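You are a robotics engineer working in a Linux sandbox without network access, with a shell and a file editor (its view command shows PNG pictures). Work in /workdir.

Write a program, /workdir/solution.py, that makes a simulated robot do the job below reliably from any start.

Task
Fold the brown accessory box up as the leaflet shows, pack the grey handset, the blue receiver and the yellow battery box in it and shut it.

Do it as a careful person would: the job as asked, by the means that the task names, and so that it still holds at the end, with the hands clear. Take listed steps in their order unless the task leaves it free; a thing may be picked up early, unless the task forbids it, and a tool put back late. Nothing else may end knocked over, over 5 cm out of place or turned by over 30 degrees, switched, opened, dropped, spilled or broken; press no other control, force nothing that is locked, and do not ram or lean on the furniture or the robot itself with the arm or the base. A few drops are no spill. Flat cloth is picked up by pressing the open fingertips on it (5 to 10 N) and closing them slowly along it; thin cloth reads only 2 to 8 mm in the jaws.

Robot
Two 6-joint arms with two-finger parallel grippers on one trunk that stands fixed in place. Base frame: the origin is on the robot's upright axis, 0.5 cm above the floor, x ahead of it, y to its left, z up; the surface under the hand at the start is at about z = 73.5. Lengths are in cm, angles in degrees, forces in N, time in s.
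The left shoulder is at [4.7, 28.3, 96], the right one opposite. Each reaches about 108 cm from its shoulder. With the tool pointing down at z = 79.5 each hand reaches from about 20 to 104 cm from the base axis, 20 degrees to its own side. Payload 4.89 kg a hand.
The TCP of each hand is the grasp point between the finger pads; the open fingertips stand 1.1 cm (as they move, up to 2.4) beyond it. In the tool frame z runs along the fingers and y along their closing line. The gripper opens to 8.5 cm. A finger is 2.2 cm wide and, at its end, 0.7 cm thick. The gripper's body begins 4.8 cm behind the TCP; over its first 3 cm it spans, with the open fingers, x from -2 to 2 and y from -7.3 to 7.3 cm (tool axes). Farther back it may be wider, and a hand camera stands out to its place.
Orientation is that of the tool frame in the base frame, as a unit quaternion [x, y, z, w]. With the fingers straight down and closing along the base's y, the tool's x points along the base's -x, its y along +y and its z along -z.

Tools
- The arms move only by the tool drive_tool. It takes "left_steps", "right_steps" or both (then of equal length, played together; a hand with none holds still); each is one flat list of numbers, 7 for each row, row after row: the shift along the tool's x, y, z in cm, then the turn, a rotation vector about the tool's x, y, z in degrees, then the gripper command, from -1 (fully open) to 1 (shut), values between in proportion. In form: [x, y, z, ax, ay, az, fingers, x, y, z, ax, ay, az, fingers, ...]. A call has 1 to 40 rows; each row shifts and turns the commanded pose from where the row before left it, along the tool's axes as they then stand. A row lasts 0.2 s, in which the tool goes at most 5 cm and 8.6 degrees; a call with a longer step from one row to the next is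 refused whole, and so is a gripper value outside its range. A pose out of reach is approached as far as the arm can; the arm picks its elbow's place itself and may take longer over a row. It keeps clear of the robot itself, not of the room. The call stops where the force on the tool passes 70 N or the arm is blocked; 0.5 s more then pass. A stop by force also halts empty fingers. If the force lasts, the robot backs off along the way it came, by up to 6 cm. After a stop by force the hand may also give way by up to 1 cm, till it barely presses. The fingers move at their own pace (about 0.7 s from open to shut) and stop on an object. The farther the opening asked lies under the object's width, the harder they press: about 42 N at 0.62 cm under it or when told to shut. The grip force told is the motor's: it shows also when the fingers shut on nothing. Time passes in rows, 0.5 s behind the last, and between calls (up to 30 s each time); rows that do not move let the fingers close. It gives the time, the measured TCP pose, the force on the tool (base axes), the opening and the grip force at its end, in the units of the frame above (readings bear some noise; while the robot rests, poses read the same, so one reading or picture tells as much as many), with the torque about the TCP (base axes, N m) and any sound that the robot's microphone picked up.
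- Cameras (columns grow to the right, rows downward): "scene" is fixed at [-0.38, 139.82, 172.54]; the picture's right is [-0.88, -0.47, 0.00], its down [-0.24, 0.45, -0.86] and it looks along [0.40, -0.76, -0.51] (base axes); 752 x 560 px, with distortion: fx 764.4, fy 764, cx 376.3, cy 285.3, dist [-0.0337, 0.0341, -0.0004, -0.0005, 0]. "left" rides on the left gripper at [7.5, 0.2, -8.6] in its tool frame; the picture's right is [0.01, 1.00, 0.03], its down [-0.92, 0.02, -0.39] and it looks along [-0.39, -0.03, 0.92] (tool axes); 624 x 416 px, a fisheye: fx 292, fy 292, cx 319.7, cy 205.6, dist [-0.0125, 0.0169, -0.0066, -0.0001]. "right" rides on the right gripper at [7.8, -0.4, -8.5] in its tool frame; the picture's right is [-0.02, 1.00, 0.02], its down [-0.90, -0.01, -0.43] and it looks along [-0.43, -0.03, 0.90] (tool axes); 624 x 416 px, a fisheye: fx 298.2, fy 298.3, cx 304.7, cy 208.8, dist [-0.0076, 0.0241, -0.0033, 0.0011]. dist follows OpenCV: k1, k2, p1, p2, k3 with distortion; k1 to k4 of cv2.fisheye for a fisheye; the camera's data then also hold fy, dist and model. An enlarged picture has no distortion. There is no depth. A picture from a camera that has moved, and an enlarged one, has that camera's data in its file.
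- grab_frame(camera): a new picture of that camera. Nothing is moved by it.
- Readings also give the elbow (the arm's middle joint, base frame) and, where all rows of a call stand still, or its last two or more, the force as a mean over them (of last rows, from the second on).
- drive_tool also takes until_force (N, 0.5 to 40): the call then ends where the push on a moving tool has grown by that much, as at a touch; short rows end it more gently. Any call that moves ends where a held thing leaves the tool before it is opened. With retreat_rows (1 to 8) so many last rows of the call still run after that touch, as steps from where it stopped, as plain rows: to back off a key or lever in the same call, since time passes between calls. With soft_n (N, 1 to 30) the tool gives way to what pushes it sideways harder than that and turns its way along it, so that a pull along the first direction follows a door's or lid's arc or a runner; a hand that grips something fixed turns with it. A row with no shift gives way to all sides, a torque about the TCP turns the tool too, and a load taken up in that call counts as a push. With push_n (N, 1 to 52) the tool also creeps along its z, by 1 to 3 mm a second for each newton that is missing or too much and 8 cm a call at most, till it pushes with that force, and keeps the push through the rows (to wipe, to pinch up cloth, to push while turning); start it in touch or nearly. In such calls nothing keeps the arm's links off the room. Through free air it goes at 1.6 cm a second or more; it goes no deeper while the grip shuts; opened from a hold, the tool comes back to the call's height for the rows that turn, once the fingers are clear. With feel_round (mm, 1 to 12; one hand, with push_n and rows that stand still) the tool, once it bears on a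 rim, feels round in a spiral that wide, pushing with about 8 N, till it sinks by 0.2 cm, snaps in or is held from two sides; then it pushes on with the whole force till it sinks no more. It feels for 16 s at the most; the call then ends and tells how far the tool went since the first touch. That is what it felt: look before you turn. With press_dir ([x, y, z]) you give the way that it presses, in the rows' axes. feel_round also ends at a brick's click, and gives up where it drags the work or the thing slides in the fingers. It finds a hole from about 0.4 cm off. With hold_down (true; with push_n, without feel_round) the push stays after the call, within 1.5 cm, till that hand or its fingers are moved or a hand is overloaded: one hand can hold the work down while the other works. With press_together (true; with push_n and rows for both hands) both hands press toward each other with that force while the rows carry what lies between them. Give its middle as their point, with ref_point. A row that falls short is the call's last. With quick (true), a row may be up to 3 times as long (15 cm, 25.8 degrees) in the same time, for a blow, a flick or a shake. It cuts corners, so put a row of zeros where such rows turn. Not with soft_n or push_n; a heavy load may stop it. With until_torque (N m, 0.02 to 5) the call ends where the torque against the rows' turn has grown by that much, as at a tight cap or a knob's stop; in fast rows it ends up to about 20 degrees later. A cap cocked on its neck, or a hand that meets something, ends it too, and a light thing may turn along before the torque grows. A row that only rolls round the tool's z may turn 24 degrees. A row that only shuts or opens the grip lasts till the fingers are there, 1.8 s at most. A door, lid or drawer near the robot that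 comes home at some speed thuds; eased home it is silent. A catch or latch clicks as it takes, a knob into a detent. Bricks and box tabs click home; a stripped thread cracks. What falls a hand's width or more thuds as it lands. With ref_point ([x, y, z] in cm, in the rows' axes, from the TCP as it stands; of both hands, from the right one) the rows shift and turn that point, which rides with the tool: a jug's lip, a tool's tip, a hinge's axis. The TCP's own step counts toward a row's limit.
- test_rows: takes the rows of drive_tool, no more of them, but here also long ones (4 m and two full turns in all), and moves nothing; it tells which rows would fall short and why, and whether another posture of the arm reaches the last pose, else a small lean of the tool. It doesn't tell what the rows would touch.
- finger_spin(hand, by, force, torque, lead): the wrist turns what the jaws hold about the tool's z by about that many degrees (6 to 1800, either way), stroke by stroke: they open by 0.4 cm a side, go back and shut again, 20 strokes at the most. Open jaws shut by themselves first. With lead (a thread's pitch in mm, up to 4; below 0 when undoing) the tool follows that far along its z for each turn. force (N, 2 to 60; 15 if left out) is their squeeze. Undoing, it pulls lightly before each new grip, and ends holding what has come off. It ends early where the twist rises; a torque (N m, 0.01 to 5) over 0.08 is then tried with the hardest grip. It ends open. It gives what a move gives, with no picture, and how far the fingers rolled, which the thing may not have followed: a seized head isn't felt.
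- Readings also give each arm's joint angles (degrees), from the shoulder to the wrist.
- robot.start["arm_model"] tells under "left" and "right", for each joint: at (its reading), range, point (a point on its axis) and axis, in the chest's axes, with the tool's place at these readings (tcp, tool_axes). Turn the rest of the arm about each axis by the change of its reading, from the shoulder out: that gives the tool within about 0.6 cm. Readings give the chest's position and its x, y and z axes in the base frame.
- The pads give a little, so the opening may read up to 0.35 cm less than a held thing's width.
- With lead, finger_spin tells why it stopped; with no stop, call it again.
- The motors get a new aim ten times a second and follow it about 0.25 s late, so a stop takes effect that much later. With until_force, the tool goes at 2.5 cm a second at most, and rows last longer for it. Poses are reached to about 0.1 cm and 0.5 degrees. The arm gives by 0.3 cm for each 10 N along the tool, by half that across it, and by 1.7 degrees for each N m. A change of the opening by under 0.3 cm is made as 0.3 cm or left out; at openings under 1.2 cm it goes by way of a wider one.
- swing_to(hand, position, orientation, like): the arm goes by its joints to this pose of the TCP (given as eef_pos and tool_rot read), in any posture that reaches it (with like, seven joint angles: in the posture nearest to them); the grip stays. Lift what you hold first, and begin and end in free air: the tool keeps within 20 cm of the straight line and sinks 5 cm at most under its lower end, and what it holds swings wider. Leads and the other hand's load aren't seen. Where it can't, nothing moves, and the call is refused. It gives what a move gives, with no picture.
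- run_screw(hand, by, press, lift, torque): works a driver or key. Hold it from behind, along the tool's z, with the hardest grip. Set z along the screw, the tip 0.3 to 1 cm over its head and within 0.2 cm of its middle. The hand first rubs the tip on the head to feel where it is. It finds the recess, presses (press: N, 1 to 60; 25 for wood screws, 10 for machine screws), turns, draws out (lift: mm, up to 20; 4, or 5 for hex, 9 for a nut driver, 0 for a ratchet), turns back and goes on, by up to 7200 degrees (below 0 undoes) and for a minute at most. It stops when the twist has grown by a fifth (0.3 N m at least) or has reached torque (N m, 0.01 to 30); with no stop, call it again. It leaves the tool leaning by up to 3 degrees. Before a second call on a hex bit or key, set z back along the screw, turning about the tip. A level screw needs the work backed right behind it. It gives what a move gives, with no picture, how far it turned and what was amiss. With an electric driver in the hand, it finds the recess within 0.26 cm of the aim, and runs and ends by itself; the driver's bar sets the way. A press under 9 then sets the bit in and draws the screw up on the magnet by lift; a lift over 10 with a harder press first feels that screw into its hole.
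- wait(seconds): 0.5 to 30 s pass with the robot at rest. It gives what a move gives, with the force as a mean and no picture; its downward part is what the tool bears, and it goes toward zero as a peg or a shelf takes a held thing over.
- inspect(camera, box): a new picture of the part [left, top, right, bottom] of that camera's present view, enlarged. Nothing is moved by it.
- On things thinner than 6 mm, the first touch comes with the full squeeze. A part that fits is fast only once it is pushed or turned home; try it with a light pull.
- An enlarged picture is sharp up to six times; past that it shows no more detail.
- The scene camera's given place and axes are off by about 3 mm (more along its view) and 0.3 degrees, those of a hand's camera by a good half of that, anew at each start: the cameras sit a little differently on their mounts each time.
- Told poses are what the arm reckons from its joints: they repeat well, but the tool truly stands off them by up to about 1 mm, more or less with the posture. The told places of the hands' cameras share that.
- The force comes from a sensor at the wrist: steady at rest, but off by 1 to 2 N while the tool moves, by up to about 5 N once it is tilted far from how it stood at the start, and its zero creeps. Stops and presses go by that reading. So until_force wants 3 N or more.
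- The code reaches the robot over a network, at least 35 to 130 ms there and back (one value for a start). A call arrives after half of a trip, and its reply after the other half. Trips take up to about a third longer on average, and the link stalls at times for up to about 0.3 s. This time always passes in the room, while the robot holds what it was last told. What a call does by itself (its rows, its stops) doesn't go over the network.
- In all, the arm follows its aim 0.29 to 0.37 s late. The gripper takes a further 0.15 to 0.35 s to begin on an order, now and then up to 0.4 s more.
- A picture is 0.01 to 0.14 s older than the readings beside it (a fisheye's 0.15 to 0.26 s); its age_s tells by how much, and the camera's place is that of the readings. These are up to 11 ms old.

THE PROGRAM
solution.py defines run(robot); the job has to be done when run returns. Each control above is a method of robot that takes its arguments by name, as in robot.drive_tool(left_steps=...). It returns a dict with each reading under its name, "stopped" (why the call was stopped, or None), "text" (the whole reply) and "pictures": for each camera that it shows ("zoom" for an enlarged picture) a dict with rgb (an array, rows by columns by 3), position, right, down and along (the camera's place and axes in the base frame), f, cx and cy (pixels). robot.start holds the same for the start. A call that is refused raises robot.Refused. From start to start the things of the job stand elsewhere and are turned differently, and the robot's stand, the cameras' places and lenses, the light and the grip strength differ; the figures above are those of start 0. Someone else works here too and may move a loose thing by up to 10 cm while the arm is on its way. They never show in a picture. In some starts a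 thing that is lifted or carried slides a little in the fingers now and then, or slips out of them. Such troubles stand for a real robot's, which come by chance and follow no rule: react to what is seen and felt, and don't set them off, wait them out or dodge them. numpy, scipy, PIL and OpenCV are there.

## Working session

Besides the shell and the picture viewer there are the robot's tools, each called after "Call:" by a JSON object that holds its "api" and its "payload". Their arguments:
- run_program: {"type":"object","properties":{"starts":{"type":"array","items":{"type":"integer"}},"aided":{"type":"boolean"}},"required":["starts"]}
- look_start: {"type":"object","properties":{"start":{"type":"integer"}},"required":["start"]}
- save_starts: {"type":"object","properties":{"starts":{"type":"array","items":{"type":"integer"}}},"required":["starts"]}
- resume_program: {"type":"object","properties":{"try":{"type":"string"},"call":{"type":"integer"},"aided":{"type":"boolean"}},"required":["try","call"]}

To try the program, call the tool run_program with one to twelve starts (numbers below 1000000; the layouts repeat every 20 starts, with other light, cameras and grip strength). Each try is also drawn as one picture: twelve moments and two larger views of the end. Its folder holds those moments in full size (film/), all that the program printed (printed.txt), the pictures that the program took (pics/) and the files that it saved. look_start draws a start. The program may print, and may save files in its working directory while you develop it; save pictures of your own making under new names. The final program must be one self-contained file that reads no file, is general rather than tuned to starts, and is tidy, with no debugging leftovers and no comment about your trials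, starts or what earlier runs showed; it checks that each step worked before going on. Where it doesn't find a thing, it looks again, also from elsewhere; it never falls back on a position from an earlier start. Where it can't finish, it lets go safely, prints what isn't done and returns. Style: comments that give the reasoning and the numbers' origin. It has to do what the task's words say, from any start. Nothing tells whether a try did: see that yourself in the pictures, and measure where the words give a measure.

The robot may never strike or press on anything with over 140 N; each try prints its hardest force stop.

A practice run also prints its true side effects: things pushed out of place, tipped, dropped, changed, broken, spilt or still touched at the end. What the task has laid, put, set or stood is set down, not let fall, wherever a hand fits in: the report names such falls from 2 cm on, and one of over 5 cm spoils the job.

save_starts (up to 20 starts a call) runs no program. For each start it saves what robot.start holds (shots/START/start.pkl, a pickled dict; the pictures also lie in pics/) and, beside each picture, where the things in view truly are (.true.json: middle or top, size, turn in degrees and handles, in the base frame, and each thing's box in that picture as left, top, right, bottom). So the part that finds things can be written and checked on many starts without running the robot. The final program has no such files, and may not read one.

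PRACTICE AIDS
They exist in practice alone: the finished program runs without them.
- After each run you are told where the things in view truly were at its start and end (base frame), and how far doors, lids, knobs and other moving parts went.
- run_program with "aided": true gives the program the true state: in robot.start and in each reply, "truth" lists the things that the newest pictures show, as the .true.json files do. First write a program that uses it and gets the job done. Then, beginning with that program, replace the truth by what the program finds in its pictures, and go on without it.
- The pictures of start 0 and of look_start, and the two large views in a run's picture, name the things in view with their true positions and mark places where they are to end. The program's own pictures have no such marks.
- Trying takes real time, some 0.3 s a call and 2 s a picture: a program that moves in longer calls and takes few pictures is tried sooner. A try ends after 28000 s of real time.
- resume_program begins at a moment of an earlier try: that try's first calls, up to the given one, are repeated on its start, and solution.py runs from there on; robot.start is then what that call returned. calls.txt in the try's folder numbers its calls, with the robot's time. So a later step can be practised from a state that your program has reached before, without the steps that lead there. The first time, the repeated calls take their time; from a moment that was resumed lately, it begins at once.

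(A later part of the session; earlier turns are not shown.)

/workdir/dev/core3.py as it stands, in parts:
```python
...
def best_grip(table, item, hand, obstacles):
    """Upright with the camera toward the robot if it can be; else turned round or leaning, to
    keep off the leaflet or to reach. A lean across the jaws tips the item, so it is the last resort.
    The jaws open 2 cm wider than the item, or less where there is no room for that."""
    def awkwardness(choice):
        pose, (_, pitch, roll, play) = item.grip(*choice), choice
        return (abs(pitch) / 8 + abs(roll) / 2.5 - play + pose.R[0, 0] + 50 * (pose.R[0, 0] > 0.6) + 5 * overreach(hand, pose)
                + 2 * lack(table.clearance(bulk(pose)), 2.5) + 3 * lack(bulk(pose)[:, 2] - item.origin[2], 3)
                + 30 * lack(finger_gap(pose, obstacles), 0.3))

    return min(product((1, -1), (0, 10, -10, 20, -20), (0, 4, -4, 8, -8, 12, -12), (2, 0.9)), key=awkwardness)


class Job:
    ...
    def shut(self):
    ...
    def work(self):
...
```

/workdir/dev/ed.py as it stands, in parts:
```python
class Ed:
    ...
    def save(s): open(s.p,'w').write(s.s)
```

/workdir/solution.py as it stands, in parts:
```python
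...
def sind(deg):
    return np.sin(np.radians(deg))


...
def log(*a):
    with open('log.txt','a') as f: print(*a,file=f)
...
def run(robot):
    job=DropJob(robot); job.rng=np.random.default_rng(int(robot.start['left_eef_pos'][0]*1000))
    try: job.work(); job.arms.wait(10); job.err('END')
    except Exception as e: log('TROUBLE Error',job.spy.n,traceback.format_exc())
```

Call:
{"api": "run_program", "payload": {"starts": [21,22,34,36,38,27], "aided": true}}

```text
start 21: the program ran to its end; ended at 1306 s after 811 calls; force stops 0; side effects: none; picture: runs/042_start21/film.png
truly, at the start (base frame, cm): brown accessory box middle [65.7, -0.3, 74.8], turned -138.0 degrees; grey handset middle [83.3, -35.0, 75.6], turned -15.0 degrees; brown accessory box inside top [65.8, -0.4, 74.9], turned -138.0 degrees; blue receiver middle [58.9, -35.5, 75.9], turned -57.0 degrees; yellow battery box middle [93.1, 17.4, 75.4], turned -13.0 degrees; brown accessory box inner wall middle [55.6, 10.8, 74.8], turned to 0.0 degrees (shut 90.0, open 0.0); brown accessory box wall top middle [57.2, 9.1, 74.8], turned to 0.0 degrees (shut 90.0, open 0.0); brown accessory box front wall middle [58.8, 7.3, 74.8], turned to -0.0 degrees (shut 90.0, open 0.0); brown accessory box left front ear middle [66.7, 14.6, 74.8], turned to -0.0 degrees (shut 90.0, open 0.0); brown accessory box right front ear middle [50.8, 0.3, 74.8], turned to -0.0 degrees (shut 90.0, open 0.0); brown accessory box left side middle [73.6, 6.9, 74.8], turned to 0.0 degrees (shut 90.0, open 0.0); brown accessory box right lid wing middle [71.9, -21.8, 74.8], turned to 0.0 degrees (shut 90.0, open 0.0); brown accessory box right side middle [57.7, -7.5, 74.8], turned to 0.0 degrees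 (shut 90.0, open 0.0); brown accessory box right back ear middle [64.5, -15.0, 74.8], turned to 0.0 degrees (shut 90.0, open 0.0); brown accessory box lid middle [79.0, -15.1, 74.8], turned to 0.0 degrees (shut 90.0, open 0.0); brown accessory box back wall middle [72.5, -7.9, 74.8], turned to -0.0 degrees (shut 90.0, open 0.0)
truly, at the end (base frame, cm): brown accessory box middle [68.0, 12.6, 74.8], turned 168.0 degrees; brown accessory box inside top [67.9, 12.4, 74.9], turned 168.0 degrees; brown accessory box wall top middle [69.6, 20.3, 78.9], turned to 93.0 degrees (shut 90.0, open 0.0); brown accessory box lid flap middle [69.4, 19.5, 77.9], turned to 87.5 degrees (shut 90.0, open 0.0); brown accessory box front wall middle [69.6, 20.6, 76.9], turned to 89.3 degrees (shut 90.0, open 0.0); brown accessory box inner wall middle [69.5, 19.9, 76.9], turned to 86.1 degrees (shut 90.0, open 0.0); brown accessory box right lid wing middle [59.9, 13.9, 77.6], turned to 89.8 degrees (shut 90.0, open 0.0); brown accessory box right side middle [59.5, 14.3, 76.9], turned to 90.4 degrees (shut 90.0, open 0.0); brown accessory box lid middle [67.8, 11.9, 79.2], turned to 91.2 degrees (shut 90.0, open 0.0); brown accessory box left side middle [76.5, 10.9, 76.9], turned to 89.8 degrees (shut 90.0, open 0.0); brown accessory box back wall middle [66.3, 4.5, 76.9], turned to 86.7 degrees (shut 90.0, open 0.0)
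truly, parts that move: brown accessory box inner wall turns from 90 (shut) to 0 (open) degrees: 0 at the start, 0 to 136.6 on the way, 86.1 at the end; brown accessory box wall top turns from 90 (shut) to 0 (open) degrees: 0 at the start, 0 to 95 on the way, 93 at the end; brown accessory box front wall turns from 90 (shut) to 0 (open) degrees: -0 at the start, -0.1 to 90.8 on the way, 89.3 at the end; brown accessory box left front ear turns from 90 (shut) to 0 (open) degrees: -0 at the start, -69 to 150.8 on the way, 89.5 at the end; brown accessory box right front ear turns from 90 (shut) to 0 (open) degrees: -0 at the start, -41.3 to 147.6 on the way, 89.5 at the end; brown accessory box left side turns from 90 (shut) to 0 (open) degrees: 0 at the start, 0 to 157.7 on the way, 89.8 at the end; brown accessory box right lid wing turns from 90 (shut) to 0 (open) degrees: 0 at the start, 0 to 156.1 on the way, 89.8 at the end; brown accessory box right side turns from 90 (shut) to 0 (open) degrees: 0 at the start, 0 to 149.8 on the way, 90.4 at the end
Looking again: the handset slipped out of the fingers
Looking again: the handset's place was not free
Looking again: the handset's place was not free
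Looking again: the handset's place was not free
Looking again: the receiver slipped out of the fingers
Looking again: the fingers did not get hold of the battery box
Looking again: the battery box slipped out of the fingers
Looking again: the handset slipped out of the fingers
Looking again: the receiver slipped out of the fingers
Looking again: the battery box slipped out of the fingers
The box is folded, packed and shut.

start 22: the program ran to its end; ended at 583 s after 374 calls; force stops 0; side effects: rk receiver on the floor; rk receiver was dropped, not set down; picture: runs/042_start22/film.png
truly, at the start (base frame, cm): brown accessory box middle [67.9, -1.8, 73.5], turned -1.0 degrees; grey handset middle [86.2, -33.2, 74.3], turned 24.0 degrees; brown accessory box inside top [67.9, -1.7, 73.6], turned -1.0 degrees; blue receiver middle [60.2, -25.2, 74.6], turned -13.0 degrees; yellow battery box middle [63.7, 38.2, 74.1], turned 167.0 degrees; brown accessory box left lid wing middle [58.6, 18.6, 73.5], turned to 0.0 degrees (shut 90.0, open 0.0); brown accessory box lid middle [68.3, 18.1, 73.5], turned to 0.0 degrees (shut 90.0, open 0.0); brown accessory box left back ear middle [57.4, 8.5, 73.5], turned to 0.0 degrees (shut 90.0, open 0.0); brown accessory box lid flap middle [68.5, 27.3, 73.5], turned to 0.0 degrees (shut 90.0, open 0.0); brown accessory box back wall middle [68.1, 8.4, 73.5], turned to -0.0 degrees (shut 90.0, open 0.0); brown accessory box right lid wing middle [78.1, 18.2, 73.5], turned to 0.0 degrees (shut 90.0, open 0.0); brown accessory box left side middle [57.2, -1.6, 73.5], turned to 0.0 degrees (shut 90.0, open 0.0); brown accessory box inner wall middle [67.6, -16.8, 73.5], turned to 0.0 degrees (shut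 90.0, open 0.0); brown accessory box wall top middle [67.7, -14.4, 73.5], turned to 0.0 degrees (shut 90.0, open 0.0); brown accessory box right back ear middle [78.8, 8.1, 73.5], turned to 0.0 degrees (shut 90.0, open 0.0); brown accessory box front wall middle [67.7, -12.1, 73.5], turned to -0.0 degrees (shut 90.0, open 0.0)
truly, at the end (base frame, cm): 
truly, parts that move: brown accessory box left lid wing turns from 90 (shut) to 0 (open) degrees: 0 at the start, 0 to 156.9 on the way, 91.5 at the end; brown accessory box lid turns from 90 (shut) to 0 (open) degrees: 0 at the start, -0.3 to 0.1 on the way, -0 at the end; brown accessory box left back ear turns from 90 (shut) to 0 (open) degrees: 0 at the start, -57.9 to 147.9 on the way, 84.8 at the end; brown accessory box lid flap turns from 90 (shut) to 0 (open) degrees: 0 at the start, 0 to 93.1 on the way, 47.4 at the end; brown accessory box back wall turns from 90 (shut) to 0 (open) degrees: -0 at the start, -0.6 to 0.2 on the way, 0 at the end; brown accessory box right lid wing turns from 90 (shut) to 0 (open) degrees: 0 at the start, 0 to 153.3 on the way, 89.1 at the end; brown accessory box left side turns from 90 (shut) to 0 (open) degrees: 0 at the start, 0 to 154.4 on the way, 89.7 at the end; brown accessory box inner wall turns from 90 (shut) to 0 (open) degrees: 0 at the start, 0 to 130.4 on the way, 87.1 at the end
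Looking again: the handset slipped out of the fingers
Looking again: the handset slipped out of the fingers
Looking again: the fingers did not get hold of the handset
Looking again: the receiver slipped out of the fingers
Stopped: the receiver is nowhere to be seen on the table. Not done: packing the receiver, packing the battery box, checking the contents, unpack handset, unpack receiver, unpack battery box, packing the handset, packing the receiver, packing the battery box, checking the contents, shutting the box.

start 34: the program ran to its end; ended at 1274 s after 804 calls; force stops 0; side effects: none; picture: runs/042_start34/film.png
truly, at the start (base frame, cm): brown accessory box middle [68.6, -1.7, 73.5], turned 134.0 degrees; grey handset middle [58.7, -36.8, 74.3], turned -159.0 degrees; brown accessory box inside top [68.5, -1.8, 73.7], turned 134.0 degrees; blue receiver middle [80.2, -28.6, 74.6], turned -84.0 degrees; yellow battery box middle [62.5, 19.6, 74.2], turned 108.0 degrees; brown accessory box right side middle [61.2, 6.1, 73.5], turned to 0.0 degrees (shut 90.0, open 0.0); brown accessory box right back ear middle [53.9, -0.9, 73.5], turned to 0.0 degrees (shut 90.0, open 0.0); brown accessory box right front ear middle [68.7, 13.3, 73.5], turned to -0.0 degrees (shut 90.0, open 0.0); brown accessory box back wall middle [61.2, -8.7, 73.5], turned to -0.0 degrees (shut 90.0, open 0.0); brown accessory box right lid wing middle [47.3, -8.6, 73.5], turned to 0.0 degrees (shut 90.0, open 0.0); brown accessory box left lid wing middle [60.8, -22.7, 73.5], turned to 0.0 degrees (shut 90.0, open 0.0); brown accessory box front wall middle [76.0, 5.4, 73.5], turned to -0.0 degrees (shut 90.0, open 0.0); brown accessory box wall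 top middle [77.7, 7.1, 73.5], turned to 0.0 degrees (shut 90.0, open 0.0); brown accessory box inner wall middle [79.4, 8.7, 73.5], turned to 0.0 degrees (shut 90.0, open 0.0); brown accessory box lid flap middle [47.5, -21.8, 73.5], turned to 0.0 degrees (shut 90.0, open 0.0); brown accessory box lid middle [54.2, -15.4, 73.5], turned to 0.0 degrees (shut 90.0, open 0.0)
truly, at the end (base frame, cm): brown accessory box middle [63.4, 9.8, 73.5], turned 179.0 degrees; grey handset middle [62.0, 5.7, 74.6], turned 89.0 degrees; brown accessory box inside top [63.4, 9.6, 73.7], turned 179.0 degrees; blue receiver middle [61.6, 12.2, 74.9], turned -90.0 degrees; yellow battery box middle [58.2, 14.5, 77.0], turned -177.0 degrees; brown accessory box wall top middle [63.6, 17.6, 77.7], turned to 84.1 degrees (shut 90.0, open 0.0); brown accessory box lid flap middle [62.9, -18.8, 74.8], turned to 49.7 degrees (shut 90.0, open 0.0); brown accessory box front wall middle [63.6, 18.0, 75.6], turned to 89.3 degrees (shut 90.0, open 0.0); brown accessory box inner wall middle [63.6, 17.2, 75.7], turned to 94.9 degrees (shut 90.0, open 0.0); brown accessory box left front ear middle [69.7, 17.5, 75.6], turned to 89.5 degrees (shut 90.0, open 0.0); brown accessory box right side middle [54.7, 9.9, 75.6], turned to 88.8 degrees (shut 90.0, open 0.0); brown accessory box right lid wing middle [54.9, -10.3, 75.1], turned to 91.4 degrees (shut 90.0, open 0.0); brown accessory box lid middle [63.1, -10.1, 73.5], turned to 0.0 degrees (shut 90.0, open 0.0); brown accessory box left lid wing middle [71.2, -10.6, 75.1], turned to 91.6 degrees (shut 90.0, open 0.0); brown accessory box left side middle [72.1, 9.6, 75.6], turned to 88.9 degrees (shut 90.0, open 0.0); brown accessory box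 right back ear middle [56.9, 1.9, 75.6], turned to 85.9 degrees (shut 90.0, open 0.0)
truly, parts that move: brown accessory box right side turns from 90 (shut) to 0 (open) degrees: 0 at the start, 0 to 156.7 on the way, 88.8 at the end; brown accessory box right back ear turns from 90 (shut) to 0 (open) degrees: 0 at the start, -65.5 to 149.6 on the way, 85.9 at the end; brown accessory box right front ear turns from 90 (shut) to 0 (open) degrees: -0 at the start, -65.5 to 149.7 on the way, 89.5 at the end; brown accessory box back wall turns from 90 (shut) to 0 (open) degrees: -0 at the start, -0.2 to 0.1 on the way, -0 at the end; brown accessory box right lid wing turns from 90 (shut) to 0 (open) degrees: 0 at the start, 0 to 156.6 on the way, 91.4 at the end; brown accessory box left lid wing turns from 90 (shut) to 0 (open) degrees: 0 at the start, 0 to 157.2 on the way, 91.6 at the end; brown accessory box front wall turns from 90 (shut) to 0 (open) degrees: -0 at the start, -0 to 90.7 on the way, 89.3 at the end; brown accessory box wall top turns from 90 (shut) to 0 (open) degrees: 0 at the start, 0 to 86.9 on the way, 84.1 at the end
Looking again: the handset slipped out of the fingers
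Looking again: the receiver slipped out of the fingers
Looking again: the battery box slipped out of the fingers
Looking again: the handset slipped out of the fingers
Looking again: the receiver slipped out of the fingers
Looking again: the battery box slipped out of the fingers
Looking again: the fingers did not get hold of the battery box
Looking again: the fingers did not get hold of the battery box
Looking again: the fingers did not get hold of the battery box
Looking again: the fingers did not get hold of the battery box
Looking again: the fingers did not get hold of the battery box
Looking again: the fingers did not get hold of the battery box
Looking again: the fingers did not get hold of the battery box
Looking again: the fingers did not get hold of the battery box
Looking again: the fingers did not get hold of the battery box
Looking again: the fingers did not get hold of the battery box
Looking again: the fingers did not get hold of the battery box
Stopped: the battery box could not be moved. Not done: packing the battery box, checking the contents, shutting the box.

start 36: the program ran to its end; ended at 1276 s after 822 calls; force stops 0; side effects: none; picture: runs/042_start36/film.png
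truly, at the start (base frame, cm): brown accessory box middle [66.9, 4.5, 73.6], turned 5.0 degrees; grey handset middle [59.3, -33.3, 74.4], turned 22.0 degrees; brown accessory box inside top [66.9, 4.7, 73.8], turned 5.0 degrees; blue receiver middle [89.7, -11.3, 74.7], turned 12.0 degrees; yellow battery box middle [68.8, 53.7, 74.3], turned -19.0 degrees; brown accessory box left front ear middle [57.1, -6.7, 73.6], turned to -0.0 degrees (shut 90.0, open 0.0); brown accessory box inner wall middle [68.1, -10.4, 73.6], turned to 0.0 degrees (shut 90.0, open 0.0); brown accessory box left lid wing middle [55.5, 23.8, 73.6], turned to 0.0 degrees (shut 90.0, open 0.0); brown accessory box wall top middle [67.9, -8.0, 73.6], turned to 0.0 degrees (shut 90.0, open 0.0); brown accessory box lid middle [65.2, 24.4, 73.6], turned to 0.0 degrees (shut 90.0, open 0.0); brown accessory box front wall middle [67.7, -5.7, 73.6], turned to -0.0 degrees (shut 90.0, open 0.0); brown accessory box left back ear middle [55.4, 13.8, 73.6], turned to 0.0 degrees (shut 90.0, open 0.0); brown accessory box lid flap middle [64.4, 33.6, 73.6], turned to 0.0 degrees (shut 90.0, open 0.0); brown accessory box back wall middle [66.0, 14.7, 73.6], turned to -0.0 degrees (shut 90.0, open 0.0); brown accessory box right lid wing middle [74.9, 25.5, 73.6], turned to 0.0 degrees (shut 90.0, open 0.0); brown accessory box left side middle [56.2, 3.6, 73.6], turned to 0.0 degrees (shut 90.0, open 0.0)
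truly, at the end (base frame, cm): brown accessory box middle [60.3, 4.6, 73.6], turned 0.0 degrees; brown accessory box inside top [60.3, 4.7, 73.8], turned 0.0 degrees; brown accessory box back wall middle [60.3, 12.8, 75.7], turned to 86.6 degrees (shut 90.0, open 0.0); brown accessory box lid middle [60.3, 5.3, 78.2], turned to 90.1 degrees (shut 90.0, open 0.0); brown accessory box left lid wing middle [52.0, 5.0, 76.6], turned to 88.7 degrees (shut 90.0, open 0.0); brown accessory box left side middle [51.6, 4.6, 75.7], turned to 89.6 degrees (shut 90.0, open 0.0); brown accessory box wall top middle [60.2, -3.3, 77.8], turned to 90.7 degrees (shut 90.0, open 0.0); brown accessory box front wall middle [60.2, -3.6, 75.7], turned to 89.3 degrees (shut 90.0, open 0.0); brown accessory box lid flap middle [60.2, -2.5, 77.0], turned to 88.2 degrees (shut 90.0, open 0.0); brown accessory box right side middle [68.9, 4.5, 75.7], turned to 89.1 degrees (shut 90.0, open 0.0)
truly, parts that move: brown accessory box left front ear turns from 90 (shut) to 0 (open) degrees: -0 at the start, -63.4 to 150.6 on the way, 89.5 at the end; brown accessory box inner wall turns from 90 (shut) to 0 (open) degrees: 0 at the start, 0 to 127.5 on the way, 88.4 at the end; brown accessory box left lid wing turns from 90 (shut) to 0 (open) degrees: 0 at the start, 0 to 153.3 on the way, 88.7 at the end; brown accessory box wall top turns from 90 (shut) to 0 (open) degrees: 0 at the start, 0 to 94.4 on the way, 90.7 at the end; brown accessory box lid turns from 90 (shut) to 0 (open) degrees: 0 at the start, -0.4 to 90.1 on the way, 90.1 at the end; brown accessory box front wall turns from 90 (shut) to 0 (open) degrees: -0 at the start, -0.1 to 90.7 on the way, 89.3 at the end; brown accessory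 box left back ear turns from 90 (shut) to 0 (open) degrees: 0 at the start, -63.4 to 150.1 on the way, 89.3 at the end; brown accessory box lid flap turns from 90 (shut) to 0 (open) degrees: 0 at the start, 0 to 111.5 on the way, 88.2 at the end
Looking again: the handset slipped out of the fingers
Looking again: the receiver slipped out of the fingers
Looking again: the receiver's place was not free
Looking again: the battery box slipped out of the fingers
Looking again: nothing bore the fingers where they pressed
Looking again: the handset slipped out of the fingers
Looking again: the fingers did not get hold of the handset
Looking again: the fingers did not get hold of the handset
Looking again: the receiver slipped out of the fingers
Looking again: the battery box slipped out of the fingers
The box is folded, packed and shut.

start 38: the program ran to its end; ended at 1290 s after 770 calls; force stops 0; side effects: none; picture: runs/042_start38/film.png
truly, at the start (base frame, cm): brown accessory box middle [66.8, -7.1, 74.1], turned 158.0 degrees; grey handset middle [85.9, -49.4, 74.9], turned 169.0 degrees; brown accessory box inside top [66.8, -7.3, 74.3], turned 158.0 degrees; blue receiver middle [59.6, -44.1, 75.2], turned 10.0 degrees; yellow battery box middle [71.6, 21.7, 74.8], turned -23.0 degrees; brown accessory box lid flap middle [56.0, -34.2, 74.1], turned to 0.0 degrees (shut 90.0, open 0.0); brown accessory box right front ear middle [60.8, 6.5, 74.1], turned to -0.0 degrees (shut 90.0, open 0.0); brown accessory box lid middle [59.5, -25.7, 74.1], turned to 0.0 degrees (shut 90.0, open 0.0); brown accessory box right side middle [56.9, -3.2, 74.1], turned to 0.0 degrees (shut 90.0, open 0.0); brown accessory box right lid wing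 middle [50.3, -22.3, 74.1], turned to 0.0 degrees (shut 90.0, open 0.0); brown accessory box left lid wing middle [68.4, -29.5, 74.1], turned to 0.0 degrees (shut 90.0, open 0.0); brown accessory box front wall middle [70.6, 2.4, 74.1], turned to -0.0 degrees (shut 90.0, open 0.0); brown accessory box wall top middle [71.5, 4.6, 74.1], turned to 0.0 degrees (shut 90.0, open 0.0); brown accessory box inner wall middle [72.4, 6.8, 74.1], turned to 0.0 degrees (shut 90.0, open 0.0); brown accessory box right back ear middle [53.2, -12.6, 74.1], turned to 0.0 degrees (shut 90.0, open 0.0); brown accessory box back wall middle [63.1, -16.6, 74.1], turned to -0.0 degrees (shut 90.0, open 0.0)
truly, at the end (base frame, cm): brown accessory box middle [65.0, -1.6, 74.1], turned 178.0 degrees; grey handset middle [63.7, -4.0, 75.2], turned -104.0 degrees; brown accessory box inside top [65.0, -1.8, 74.3], turned 178.0 degrees; blue receiver middle [63.4, 1.2, 75.5], turned 86.0 degrees; yellow battery box middle [70.2, 0.7, 75.6], turned -94.0 degrees; brown accessory box lid middle [64.6, -10.9, 84.5], turned to 57.6 degrees (shut 90.0, open 0.0); brown accessory box right lid wing middle [56.6, -8.9, 84.4], turned to 92.5 degrees (shut 90.0, open 0.0); brown accessory box lid flap middle [64.8, -7.8, 93.0], turned to 39.1 degrees (shut 90.0, open 0.0); brown accessory box back wall middle [64.6, -11.2, 75.6], turned to 45.8 degrees (shut 90.0, open 0.0); brown accessory box right back ear middle [58.3, -8.6, 76.2], turned to 103.5 degrees (shut 90.0, open 0.0); brown accessory box left lid wing middle [73.0, -9.6, 84.4], turned to 86.7 degrees (shut 90.0, open 0.0); brown accessory box wall top middle [65.4, 6.2, 78.3], turned to 87.4 degrees (shut 90.0, open 0.0); brown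 accessory box front wall middle [65.4, 6.5, 76.2], turned to 89.3 degrees (shut 90.0, open 0.0); brown accessory box left back ear middle [71.1, -9.2, 76.2], turned to 103.5 degrees (shut 90.0, open 0.0); brown accessory box inner wall middle [65.4, 5.8, 76.3], turned to 91.6 degrees (shut 90.0, open 0.0); brown accessory box right side middle [56.3, -1.3, 76.2], turned to 88.8 degrees (shut 90.0, open 0.0)
truly, parts that move: brown accessory box lid flap turns from 90 (shut) to 0 (open) degrees: 0 at the start, 0 to 95.9 on the way, 39.1 at the end; brown accessory box right front ear turns from 90 (shut) to 0 (open) degrees: -0 at the start, -70.7 to 148.2 on the way, 89.5 at the end; brown accessory box lid turns from 90 (shut) to 0 (open) degrees: 0 at the start, -0.1 to 94.9 on the way, 57.6 at the end; brown accessory box right side turns from 90 (shut) to 0 (open) degrees: 0 at the start, 0 to 158.2 on the way, 88.8 at the end; brown accessory box right lid wing turns from 90 (shut) to 0 (open) degrees: 0 at the start, 0 to 161.8 on the way, 92.5 at the end; brown accessory box left lid wing turns from 90 (shut) to 0 (open) degrees: 0 at the start, 0 to 154.9 on the way, 86.7 at the end; brown accessory box front wall turns from 90 (shut) to 0 (open) degrees: -0 at the start, -0.1 to 90.8 on the way, 89.3 at the end; brown accessory box wall top turns from 90 (shut) to 0 (open) degrees: 0 at the start, -0.1 to 95.1 on the way, 87.4 at the end
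Looking again: the handset slipped out of the fingers
Looking again: the receiver slipped out of the fingers
Looking again: the battery box slipped out of the fingers
Looking again: the handset slipped out of the fingers
Looking again: the receiver slipped out of the fingers
Looking again: the battery box slipped out of the fingers
Looking again: a wing caught on a side wall
Looking again: a wing caught on a side wall
Looking again: a wing caught on a side wall
Looking again: a wing caught on a side wall
Stopped: the lid would not stay shut. Not done: shutting the box.

start 27: the program ran to its end; ended at 1004 s after 657 calls; force stops 0; side effects: none; picture: runs/042_start27/film.png
truly, at the start (base frame, cm): brown accessory box middle [62.6, -20.8, 73.5], turned 14.0 degrees; grey handset middle [57.7, -43.0, 74.3], turned -86.0 degrees; brown accessory box inside top [62.5, -20.7, 73.6], turned 14.0 degrees; blue receiver middle [87.2, -25.8, 74.6], turned -148.0 degrees; yellow battery box middle [64.5, 13.3, 74.1], turned 109.0 degrees; brown accessory box left front ear middle [54.8, -33.6, 73.5], turned to -0.0 degrees (shut 90.0, open 0.0); brown accessory box inner wall middle [66.3, -35.3, 73.5], turned to 0.0 degrees (shut 90.0, open 0.0); brown accessory box wall top middle [65.7, -33.0, 73.5], turned to 0.0 degrees (shut 90.0, open 0.0); brown accessory box front wall middle [65.1, -30.7, 73.5], turned to -0.0 degrees (shut 90.0, open 0.0); brown accessory box left side middle [52.2, -23.5, 73.5], turned to 0.0 degrees (shut 90.0, open 0.0); brown accessory box lid flap middle [55.3, 7.4, 73.5], turned to 0.0 degrees (shut 90.0, open 0.0); brown accessory box lid middle [57.6, -1.5, 73.5], turned to 0.0 degrees (shut 90.0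, open 0.0); brown accessory box right lid wing middle [67.0, 1.2, 73.5], turned to 0.0 degrees (shut 90.0, open 0.0); brown accessory box left lid wing middle [48.1, -3.7, 73.5], turned to 0.0 degrees (shut 90.0, open 0.0); brown accessory box right front ear middle [75.5, -28.2, 73.5], turned to -0.0 degrees (shut 90.0, open 0.0); brown accessory box left back ear middle [49.7, -13.7, 73.5], turned to 0.0 degrees (shut 90.0, open 0.0)
truly, at the end (base frame, cm): brown accessory box middle [62.6, -4.4, 73.5], turned 1.0 degrees; brown accessory box inside top [62.6, -4.2, 73.6], turned 1.0 degrees; brown accessory box wall top middle [62.7, -12.3, 77.6], turned to 88.5 degrees (shut 90.0, open 0.0); brown accessory box front wall middle [62.7, -12.6, 75.6], turned to 89.2 degrees (shut 90.0, open 0.0); brown accessory box lid flap middle [62.7, -11.4, 76.3], turned to 87.1 degrees (shut 90.0, open 0.0); brown accessory box inner wall middle [62.7, -11.9, 75.6], turned to 90.5 degrees (shut 90.0, open 0.0); brown accessory box left side middle [53.9, -4.5, 75.6], turned to 89.1 degrees (shut 90.0, open 0.0); brown accessory box left lid wing middle [54.4, -4.1, 76.2], turned to 90.2 degrees (shut 90.0, open 0.0); brown accessory box lid middle [62.6, -3.7, 77.8], turned to 91.9 degrees (shut 90.0, open 0.0); brown accessory box back wall middle [62.5, 3.9, 75.6], turned to 86.8 degrees (shut 90.0, open 0.0); brown accessory box right side middle [71.3, -4.3, 75.6], turned to 89.3 degrees (shut 90.0, open 0.0)
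truly, parts that move: brown accessory box left front ear turns from 90 (shut) to 0 (open) degrees: -0 at the start, -66 to 148.2 on the way, 89.5 at the end; brown accessory box inner wall turns from 90 (shut) to 0 (open) degrees: 0 at the start, 0 to 128.8 on the way, 90.5 at the end; brown accessory box wall top turns from 90 (shut) to 0 (open) degrees: 0 at the start, 0 to 90.6 on the way, 88.5 at the end; brown accessory box front wall turns from 90 (shut) to 0 (open) degrees: -0 at the start, -0.1 to 90.7 on the way, 89.2 at the end; brown accessory box left side turns from 90 (shut) to 0 (open) degrees: 0 at the start, 0 to 156.8 on the way, 89.1 at the end; brown accessory box lid flap turns from 90 (shut) to 0 (open) degrees: 0 at the start, 0 to 103.8 on the way, 87.1 at the end; brown accessory box lid turns from 90 (shut) to 0 (open) degrees: 0 at the start, -0.1 to 91.9 on the way, 91.9 at the end; brown accessory box right lid wing turns from 90 (shut) to 0 (open) degrees: 0 at the start, 0 to 157.2 on the way, 91.1 at the end
Looking again: the handset slipped out of the fingers
Looking again: the receiver slipped out of the fingers
Looking again: the battery box slipped out of the fingers
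Looking again: the handset slipped out of the fingers
Looking again: the receiver slipped out of the fingers
Looking again: the battery box slipped out of the fingers
The box is folded, packed and shut.
```

```bash
cd /workdir; for s in 22 34 38; do d=$(ls -d runs/042*start$s); echo "### $d"; grep -v '^[0-9]' $d/log.txt | grep -E 'AGAIN|TROUBLE|END|Error|DROP|DRAW|FOUND|PUSH|set down|done|located' | tail -$([ $s = 22 ] && echo 12 || echo 26) | cut -c1-200; done
```

```text
### runs/042_start22
== 296 FOUND handset true [-12.1   1.5   0.9] yaw -12 tilt 0 err [0.1 0.1 0.2] 0 [0 0] (0, 1, 2)
== DRAW
== 307 473s located at [65.9 -3.8] -1.0 err [0.05 0.09 0.1 ] -0.4 LS90 RS90 LF90 RF90 LB85 RB86 FW89 WT92 IW87 LW92 RW89 FL47
== 315 FOUND handset true [-14.4   1.9   0.9] yaw -14 tilt 0 err [0.1 0.  0.2] 0 [0 0] (0, 1, 2)
  set down [0.07 0.03 0.29] [ 0.2 -0.2 -0.2]
-- done packing the handset
== DROP receiver [-11.5  -5.6   0. ]
  AGAIN the receiver slipped out of the fingers
== 354 543s located at [65.9 -3.8] -1.0 err [0.1  0.08 0.1 ] -0.2 LS90 RS90 LF90 RF90 LB85 RB86 FW89 WT92 IW87 LW92 RW89 FL47
== 370 FOUND receiver true [-32.8   3.8 -70.9] yaw 46 tilt 119 err [ 28.8 -39.3  72.2] 45 [ 0. -0.] (0, 1, 2)
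TROUBLE the receiver is nowhere to be seen on the table
== 374 583s END at [65.9 -3.8] -1.0 err [0.1  0.08 0.1 ] -0.2 LS90 RS90 LF90 RF90 LB85 RB86 FW89 WT92 IW87 LW92 RW89 FL47
### runs/042_start34
  AGAIN the fingers did not get hold of the battery box
== 631 1001s located at [63.4  7.6] -179.0 err [ 0.09 -0.06  0.08] -0.4 LS89 RS89 LF90 RF90 LB86 RB86 FW89 WT84 IW95 LW92 RW91 FL50
== 639 FOUND battery box true [-5.1 -4.5  3.5] yaw 12 tilt 180 err [-0.1  0.2  0.1] 0 [0 0] (0, 1, 2)
  AGAIN the fingers did not get hold of the battery box
== 654 1037s located at [63.5  7.9] -180.0 err [ 0.02 -0.01  0.08] 0.4 LS89 RS89 LF90 RF90 LB86 RB86 FW89 WT84 IW95 LW92 RW91 FL50
== 662 FOUND battery box true [-5.3 -4.6  3.5] yaw 6 tilt 169 err [-0.1  0.3  0.3] 2 [0 0] (0, 1, 2)
  AGAIN the fingers did not get hold of the battery box
== 677 1073s located at [63.4  8.3] 180.0 err [ 0.05 -0.05  0.08] -0.0 LS89 RS89 LF90 RF90 LB86 RB86 FW89 WT84 IW95 LW92 RW91 FL50
== 685 FOUND battery box true [-5.2 -4.6  3.5] yaw 6 tilt 171 err [-0.1  0.3  1. ] -1 [0 0] (0, 1, 2)
  AGAIN the fingers did not get hold of the battery box
== 700 1107s located at [63.4  8.8] 180.0 err [ 0.08 -0.07  0.08] -0.3 LS89 RS89 LF90 RF90 LB86 RB86 FW89 WT84 IW95 LW92 RW91 FL50
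== 708 FOUND battery box true [-5.4 -4.6  3.5] yaw 4 tilt 171 err [-0.   0.3  1.1] 0 [0 0] (0, 1, 2)
  AGAIN the fingers did not get hold of the battery box
== 723 1142s located at [63.5  9.2] 180.0 err [ 0.06 -0.03  0.08] -0.3 LS89 RS89 LF90 RF90 LB86 RB86 FW89 WT84 IW95 LW92 RW91 FL50
== 731 FOUND battery box true [-5.4 -4.6  3.5] yaw 3 tilt 171 err [-0.1  0.3  0.3] 1 [0 0] (0, 1, 2)
  AGAIN the fingers did not get hold of the battery box
== 746 1178s located at [63.5  9.5] 179.0 err [ 0.02 -0.07  0.08] 0.4 LS89 RS89 LF90 RF90 LB86 RB86 FW89 WT84 IW95 LW92 RW91 FL50
== 754 FOUND battery box true [-5.4 -4.6  3.5] yaw 4 tilt 172 err [-0.1  0.3  0.2] 2 [0 0] (0, 1, 2)
  AGAIN the fingers did not get hold of the battery box
== 769 1213s located at [63.4  9.7] 179.0 err [ 0.09 -0.07  0.08] 0.1 LS89 RS89 LF90 RF90 LB86 RB86 FW89 WT84 IW95 LW92 RW91 FL50
== 777 FOUND battery box true [-5.4 -4.6  3.5] yaw 4 tilt 172 err [-0.1  0.3  0.2] 2 [0 0] (0, 1, 2)
  AGAIN the fingers did not get hold of the battery box
== 792 1248s located at [63.4  9.8] 179.0 err [ 0.1  -0.06  0.08] -0.0 LS89 RS89 LF90 RF90 LB86 RB86 FW89 WT84 IW95 LW92 RW91 FL50
== 800 FOUND battery box true [-5.4 -4.7  3.5] yaw 4 tilt 172 err [-0.1  0.2  0.2] 3 [0 0] (0, 1, 2)
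TROUBLE the battery box could not be moved
== 804 1274s END at [63.4  9.8] 179.0 err [ 0.1  -0.06  0.08] -0.0 LS89 RS89 LF90 RF90 LB86 RB86 FW89 WT84 IW95 LW92 RW91 FL50
### runs/042_start38
== DROP receiver [ 4.2 -0.5  0. ]
  AGAIN the receiver slipped out of the fingers
== 563 942s located at [64.7 -1.2] -179.0 err [ 0.14 -0.05  0.03] -0.6 LS91 RS91 LF90 RF90 LB87 RB76 FW89 WT93 IW86 LW90 RW95 FL49
== 571 FOUND receiver true [ 4.1 -0.3  4.4] yaw -30 tilt 12 err [-0.  -0.2  0.4] -2 [0 0] (0, 1, 2)
  set down [0.05 0.1  0.32] [-0.7  0.5  0.9]
-- done packing the receiver
== DROP battery box [-9.2 -1.   0. ]
  AGAIN the battery box slipped out of the fingers
== 620 1032s located at [64.7 -1.2] -179.0 err [ 0.02 -0.06  0.03] -0.3 LS91 RS91 LF90 RF90 LB87 RB76 FW89 WT93 IW86 LW90 RW95 FL49
== 628 FOUND battery box true [-10.1   0.7   1.3] yaw -2 tilt 90 err [ 0.5 -0.  -0.3] 1 [0 0] (0, 1, 2)
  set down [-0.07  0.09  0.29] [-1.2  0.6 -0.9]
-- done packing the battery box
-- done checking the contents
== 663 1096s located at [64.9 -1.3] -180.0 err [ 0.12 -0.03  0.03] 0.1 LS91 RS91 LF90 RF90 LB87 RB76 FW89 WT93 IW86 LW90 RW95 FL49
== 685 1140s located at [65.  -0.8] 176.0 err [ 0.03 -0.14  0.03] 0.3 LS90 RS89 LF90 RF90 LB93 RB79 FW89 WT88 IW91 BW16 LID48 LW90 RW94 FL49
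== 714 1184s located at [65.  -1.1] 177.0 err [ 0.09 -0.07  0.03] -0.4 LS89 RS89 LF90 RF90 LB172 RB161 FW89 WT88 IW91 BW45 LID57 LW90 RW95 FL39
  AGAIN a wing caught on a side wall
== 727 1209s located at [65.  -1.2] 177.0 err [ 0.12 -0.02  0.03] -0.1 LS89 RS89 LF90 RF90 LB104 RB104 FW89 WT88 IW91 BW46 LID58 LW89 RW94 FL39
  AGAIN a wing caught on a side wall
== 740 1229s located at [65.  -1.3] 177.0 err [ 0.11 -0.02  0.03] 0.3 LS89 RS89 LF90 RF90 LB104 RB104 FW89 WT88 IW91 BW46 LID58 LW88 RW94 FL39
  AGAIN a wing caught on a side wall
== 753 1250s located at [65.  -1.5] 177.0 err [ 0.17 -0.05  0.03] 0.6 LS89 RS89 LF90 RF90 LB104 RB104 FW89 WT88 IW91 BW46 LID58 LW87 RW93 FL39
  AGAIN a wing caught on a side wall
== 766 1272s located at [65.  -1.6] 178.0 err [ 0.17 -0.09  0.03] -0.4 LS89 RS89 LF90 RF90 LB104 RB104 FW89 WT87 IW92 BW46 LID58 LW87 RW92 FL39
TROUBLE the lid would not stay shut
== 770 1290s END at [65.  -1.6] 178.0 err [ 0.17 -0.09  0.03] -0.4 LS89 RS89 LF90 RF90 LB104 RB104 FW89 WT87 IW92 BW46 LID58 LW87 RW92 FL39
```

```bash
cd /workdir && awk '/^663 /{p=1} /^728 /{p=0} p' runs/042_start38/log.txt | cut -c1-210; for d in runs/03[69]* runs/04[012]*; do echo $d $(grep '^== .*located' $d/log.txt | grep -B1 -m1 'BW' | grep -oE '(LB|RB|BW|LID)[0-9]+' | tr '\n' ' '); done
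```

```text
runs/036_start11 LB86 RB86 LB86 RB87 BW44 LID16
runs/036_start12 LB86 RB85 LB86 RB85 BW42 LID15
runs/036_start13 LB86 RB86 LB86 RB87 BW44 LID16
runs/036_start14 LB85 RB86 LB85 RB86 BW43 LID15
runs/036_start15 LB86 RB86 LB86 RB86 BW43 LID15
runs/036_start18 LB85 RB86 LB85 RB86 BW42 LID15
runs/036_start19 LB86 RB86 LB86 RB86 BW43 LID15
runs/036_start2 LB87 RB87 LB87 RB87 BW44 LID16
runs/036_start3 LB86 RB87 LB86 RB87 BW44 LID16
runs/036_start5 LB84 RB87 LB84 RB88 BW44 LID16
runs/036_start8 LB87 RB86 LB87 RB86 BW44 LID16
runs/036_start9 LB87 RB86 LB87 RB86 BW43 LID16
runs/039_start30
runs/039_start40
runs/039_start41
runs/039_start42
runs/039_start43
runs/039_start44
runs/039_start45
runs/039_start46
runs/039_start47
runs/039_start48
runs/039_start49
runs/039_start50
runs/040_start20
runs/040_start22
runs/040_start27 LB86 RB88 LB86 RB88 BW42 LID15
runs/040_start34
runs/040_start38
runs/040_start39 LB87 RB86 LB87 RB86 BW43 LID15
runs/041_start20 LB83 RB86 LB87 RB86 BW44 LID15
runs/041_start21
runs/041_start22
runs/041_start34
runs/041_start36
runs/041_start38
runs/042_start21 LB82 RB85 LB86 RB85 BW43 LID15
runs/042_start22
runs/042_start27 LB85 RB87 LB85 RB87 BW44 LID16
runs/042_start34
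runs/042_start36 LB86 RB80 LB86 RB85 BW44 LID15
runs/042_start38 LB87 RB76 LB93 RB79 BW16 LID48
```

```bash
cd /workdir && awk '/^== 663 /{p=1} /^== 727 /{p=0} p' runs/042_start38/log.txt | cut -c1-210; grep -n 'RB7' runs/042_start38/log.txt | head -3 | cut -c1-200;  awk '/^== 754 /{p=1} /^== 769 /{p=0} p' runs/042_start34/log.txt | cut -c1-210
```

```text
== 663 1096s located at [64.9 -1.3] -180.0 err [ 0.12 -0.03  0.03] 0.1 LS91 RS91 LF90 RF90 LB87 RB76 FW89 WT93 IW86 LW90 RW95 FL49
664 hover 1102s lF[2.1 -3.3 1.7] w0.0 rF[1.8 2.2 1.1] w3.04 
665 wait 1103s lF[1.9 -3.3 1.7] w0.0 rF[1.6 2.2 1.3] w3.04 
  confirm [-0.05 -0.03  0.  ] -0.22 0.96
668 travel 1105s lF[2.5 -3.5 1.7] w0.0 rF[1.6 1.8 1.7] w3.04 
669 press 1106s lF[1.9 -2.9 12.2] w0.0 
670 raise_lid 1108s rF[-0.4 0.6 1.2] w0.32 RW90
671 raise_lid 1111s rF[-6.3 -4.3 -2.7] w0.53 RB78 WT88 IW91 BW23 LID54 RW84 box[64.5, -0.6, 75.1] y176 t6
672 raise_lid 1112s rF[1.6 4.3 -2.2] w0.32 RB79 BW14 LID26 RW89 box[64.9, -1.2, 74.4] y180 t2
673 raise_lid 1114s rF[0.5 1.0 0.4] w2.99 LS90 BW4 LID19 box[64.9, -1.2, 74.1] y-180 t0
674 raise_lid 1116s rF[0.7 0.7 -0.3] w2.99 RS89
675 hover 1118s rF[1.3 2.5 0.8] w0.0 
676 travel 1119s rF[1.4 2.1 1.3] w0.0 
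677 raise_lid 1120s rF[1.4 2.0 0.9] w0.0 box[64.9, -1.2, 74.1] y180 t0
678 raise_lid 1124s rF[1.1 0.9 1.2] w0.0 LS91 LB157 BW36 LID93 LW102 RW102 box[64.9, -0.6, 74.1] y178 t0
679 wait 1129s lF[3.1 2.6 12.1] w0.0 rF[1.1 0.7 1.2] w0.0 
680 raise_lid 1131s rF[1.2 2.6 0.4] w0.0 LB93 BW16 LID50 LW90 box[64.9, -0.7, 74.1] y178 t0
681 hover 1138s lF[0.5 -2.0 0.0] w8.52 rF[1.4 1.7 0.7] w8.52 LID48 RW95 box[65.0, -0.8, 74.1] y176 t0
682 travel 1139s lF[1.0 -1.7 0.3] w8.52 rF[1.2 1.8 1.3] w8.52 
683 wait 1140s lF[1.2 -1.8 0.3] w8.52 rF[1.1 1.6 1.2] w8.52 
  box match 0.94 0 0.95 [36, 17] [32, 24]
== 685 1140s located at [65.  -0.8] 176.0 err [ 0.03 -0.14  0.03] 0.3 LS90 RS89 LF90 RF90 LB93 RB79 FW89 WT88 IW91 BW16 LID48 LW90 RW94 FL49
686 hover 1145s lF[2.4 -3.6 0.7] w0.0 rF[1.3 1.9 0.6] w8.52 
687 wait 1146s lF[2.4 -3.3 0.4] w0.0 rF[1.2 1.9 0.6] w8.52 
  confirm [-0.02  0.01  0.  ] -0.11 0.99
689 tuck 1149s lF[2.2 -2.5 1.1] w0.0 rF[1.2 1.6 1.4] w8.52 BW17 LID55 box[64.9, -1.1, 74.1] y176 t0
690 tuck 1150s rF[1.1 -0.9 1.9] w8.64 LB149 RB146 FW90 BW45 LID81 LW97 RW96 box[65.0, -1.0, 74.2] y176 t0
691 tuck 1152s rF[0.8 -4.4 9.7] w8.48 RF91 LB172 FW91 BW69 LID88 LW99 RW99 box[65.0, -0.8, 74.1] y176 t0
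692 tuck 1153s rF[2.5 -1.0 7.5] w8.48 BW73 LW101 box[65.0, -0.9, 74.1] y176 t0
693 tuck 1154s rF[0.9 -2.2 9.0] w8.52 BW74
694 tuck 1156s lF[2.3 -3.1 0.2] w0.0 RB172 FW89
695 tuck 1156s lF[2.4 -3.8 0.5] w0.0 rF[-0.7 -2.5 12.7] w8.4 BW77 LID90 LW103 RW101 box[65.0, -0.8, 74.1] y176 t0
696 tuck 1158s lF[2.6 -3.7 1.6] w0.0 rF[-0.3 -3.8 13.8] w8.4 RF90 BW80 RW102
697 tuck 1158s lF[2.1 -3.1 0.6] w0.0 rF[-0.9 -3.2 14.9] w8.36 
698 tuck 1159s lF[2.0 -4.4 1.0] w0.0 rF[-0.2 -1.5 13.0] w8.31 
699 tuck 1160s lF[2.7 -3.4 1.5] w0.0 rF[-0.1 -2.2 13.1] w8.36 RW103
700 tuck 1162s lF[2.0 -3.4 1.5] w0.0 rF[0.7 -1.1 12.1] w8.36 BW81 LID91
701 tuck 1162s lF[2.6 -3.4 2.3] w0.0 rF[3.1 -2.0 13.1] w8.36 LID92 LW104 RW104 FL48
702 tuck 1163s lF[2.6 -2.1 8.4] w0.0 rF[4.3 -0.7 10.8] w8.36 FL47
703 tuck 1164s rF[-0.3 -1.8 12.8] w8.36 
704 tuck 1165s rF[0.6 -3.3 14.6] w8.36 FL46
705 tuck 1166s lF[1.9 -3.8 1.0] w0.0 LID93
706 tuck 1167s rF[0.9 1.6 6.5] w8.52 LW105 RW105 FL44
707 tuck 1168s rF[-1.3 2.3 10.3] w8.64 BW80 LID94 FL41
708 wait 1174s lF[2.1 -3.8 0.9] w0.0 rF[-1.3 0.8 9.5] w8.64 LID95 LW106 RW106 FL37 box[65.0, -0.8, 74.1] y177 t0
709 tuck 1177s rF[0.5 0.7 -0.1] w8.52 RB161 BW63 LID76 LW98 RW102 FL39 box[65.0, -1.1, 74.1] y177 t0
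710 hover 1182s lF[0.9 -1.3 0.0] w8.48 rF[1.3 1.8 0.6] w8.52 BW45 LID57 LW90 RW95
711 travel 1183s lF[1.1 -1.0 0.4] w8.48 rF[1.3 1.9 0.7] w8.52 LS89
712 wait 1184s lF[1.0 -1.1 0.2] w8.48 rF[1.4 1.9 0.8] w8.52 
  box match 0.5 90 0.65 [78, 96] [25, 81]
== 714 1184s located at [65.  -1.1] 177.0 err [ 0.09 -0.07  0.03] -0.4 LS89 RS89 LF90 RF90 LB172 RB161 FW89 WT88 IW91 BW45 LID57 LW90 RW95 FL39
715 hover 1193s lF[1.9 -3.7 1.1] w0.0 rF[0.9 2.3 0.9] w8.52 LB104 RB104
716 wait 1194s lF[1.9 -3.7 1.5] w0.0 rF[0.9 2.2 0.8] w8.52 
  confirm [-0.01  0.02  0.  ] -0.28 0.99
718 tuck 1196s lF[1.8 -3.6 1.2] w0.0 rF[1.0 1.9 1.1] w8.52 box[64.9, -1.2, 74.1] y177 t0
719 tuck 1197s rF[1.3 0.7 1.2] w8.52 LB105 RB106 BW60 LID66
720 tuck 1198s rF[1.1 1.9 2.6] w8.52 LB108 RB109 BW61 LW89 RW94 box[65.0, -1.1, 74.1] y177 t0 stopped in row 1 (right hand): the force on the tool changed by as much as was asked; the commanded pose now lies on
  AGAIN a wing caught on a side wall
721 let_go 1200s lF[2.5 -3.1 1.3] w0.8 rF[0.8 1.8 0.9] w8.52 box[65.0, -1.2, 74.1] y177 t0
722 let_go 1203s lF[2.0 -4.0 0.2] w0.8 rF[0.9 2.0 0.2] w8.52 LB104 RB104 BW46 LID58
723 hover 1206s lF[1.5 -0.9 0.5] w8.52 rF[1.3 2.3 1.0] w8.52 
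724 travel 1208s lF[0.8 -1.1 0.3] w8.52 rF[0.8 2.0 1.2] w8.52 
725 wait 1209s lF[0.9 -1.2 0.0] w8.52 rF[1.1 1.8 1.0] w8.52 
  box match 0.66 1 0.66 [29, 79] [39, 67]
324:311 carry 531s rF[0.5 -0.2 0.5] w4.73 RB76
336:== 321 546s located at [64.7 -1.3] -180.0 err [ 0.11 -0.01  0.03] 0.4 LS91 RS91 LF90 RF90 LB87 RB76 FW89 WT93 IW86 LW90 RW95 FL49
397:== 378 636s located at [64.7 -1.3] -180.0 err [0.09 0.01 0.03] 0.5 LS91 RS91 LF90 RF90 LB87 RB76 FW89 WT93 IW86 LW90 RW95 FL49
== 754 FOUND battery box true [-5.4 -4.6  3.5] yaw 4 tilt 172 err [-0.1  0.3  0.2] 2 [0 0] (0, 1, 2)
755 hover 1192s lF[-0.2 0.0 -0.2] w8.51 rF[-0.6 0.3 0.8] w8.51 
756 hover 1194s lF[-0.7 0.2 -0.3] w8.51 
757 approach 1195s lF[-0.7 0.0 -0.3] w8.51 
758 wait 1196s lF[-0.5 0.1 -0.2] w8.51 rF[0.0 0.1 0.6] w8.51 
  item battery box [58.25 14.32  6.79] 0.99 1.0
760 pick 1198s lF[-0.3 0.1 -0.9] w7.25 
761 pick 1201s lF[-0.3 -0.6 -0.1] w7.25 
762 pick 1202s lF[-0.9 -1.1 -0.3] w4.96 
763 pick 1204s lF[-0.4 -1.1 -0.3] w4.66 box[63.4, 9.7, 73.5] y179 t0
  AGAIN the fingers did not get hold of the battery box
764 let_go 1206s lF[-0.5 -0.2 -1.3] w5.48 rF[0.0 0.2 0.2] w8.51 
765 let_go 1208s lF[-0.9 0.0 -1.2] w5.48 rF[-0.1 0.2 0.4] w8.51 
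766 hover 1212s lF[-0.7 -0.4 -0.6] w8.51 rF[-0.6 0.3 0.1] w8.51 
767 wait 1213s lF[-0.6 -0.4 -0.6] w8.51 rF[-1.0 0.1 0.4] w8.51 
  box match 1.0 0 1.0 [] []
```

```bash
cd /workdir && python3 - <<'E'
import sys; sys.path.insert(0,'dev'); from ed import Ed
e=Ed('core3.py')
e.rep('''    return min(product((1, -1), (0, 10, -10, 20, -20), (0, 4, -4, 8, -8, 12, -12), (2, 0.9)), key=awkwardness)
''','''    # The higher finger must still get 0.45 cm below the item's top.
    rolls = [roll for roll in (0, 4, -4, 8, -8, 12, -12) if (item.span + 1.7) * abs(sind(roll)) < item.height - 0.9]
    return min(product((1, -1), (0, 10, -10, 20, -20), rolls, (2, 0.9)), key=awkwardness)
''')
e.save()
E
cat > dev/head.txt <<'E'
"""Fold the accessory box, pack the handset, the receiver and the battery box in it, and shut it.

The two hand cameras find the things by fitting their known shapes to the edges of their paints,
and a touch gives the table's height. Items that lie in the way are set aside, and the flat blank is
slid to where both hands reach it. One hand then holds it down while the other folds, in the
leaflet's order: sides, ears, front wall, the lid's wings and flap. The items go in, and the lid is
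tucked shut. Each step is checked by sight or feel, and done again from a new look where it failed.

Lengths are in cm, angles in degrees and forces in N.
"""
E
cat > dev/final.sh <<'E'
cd /workdir; (cat dev/head.txt dev/core?.py | grep -v '^ *log('; printf '\n\ndef run(robot):\n    Job(robot).work()\n') > solution.py; python3 -m py_compile solution.py; wc -l solution.py; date
E
sh dev/final.sh; python3 -m pyflakes solution.py 2>&1 | head; grep -n 'log(' solution.py; awk 'length>130{print FILENAME": "FNR": "length}' solution.py; python3 - <<'E'
import ast,re,collections
src=open('/workdir/solution.py').read(); t=ast.parse(src)
words=collections.Counter(re.findall(r'\w+',src))
for n in ast.walk(t):
    if isinstance(n,(ast.FunctionDef,ast.ClassDef)) and words[n.name]<2: print('unused',n.name)
    if isinstance(n,ast.FunctionDef):
        st={x.id for x in ast.walk(n) if isinstance(x,ast.Name) and isinstance(x.ctx,ast.Store)}|{a.arg for a in n.args.args}
        ld={x.id for x in ast.walk(n) if isinstance(x,ast.Name) and isinstance(x.ctx,ast.Load)}
        u=st-ld-{'_','self'}
        if u: print(n.name,u)
for n in t.body:
    if isinstance(n,ast.Assign):
        for x in ast.walk(n.targets[0]):
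            if isinstance(x,ast.Name) and words[x.id]<2: print('unused const',x.id)
E
grep -niE 'trial|earlier run|start [0-9]|debug|truth' solution.py
```

```text
1465 solution.py
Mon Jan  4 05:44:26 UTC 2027
python3.13: No module named pyflakes
391:        self.colour = np.log(cv2.GaussianBlur(picture["rgb"].astype(np.float32), (0, 0), 0.9) + 4)
solution.py: 656: 131
solution.py: 819: 131
solution.py: 1275: 133
unused __add__
roll_front {'names'}
```

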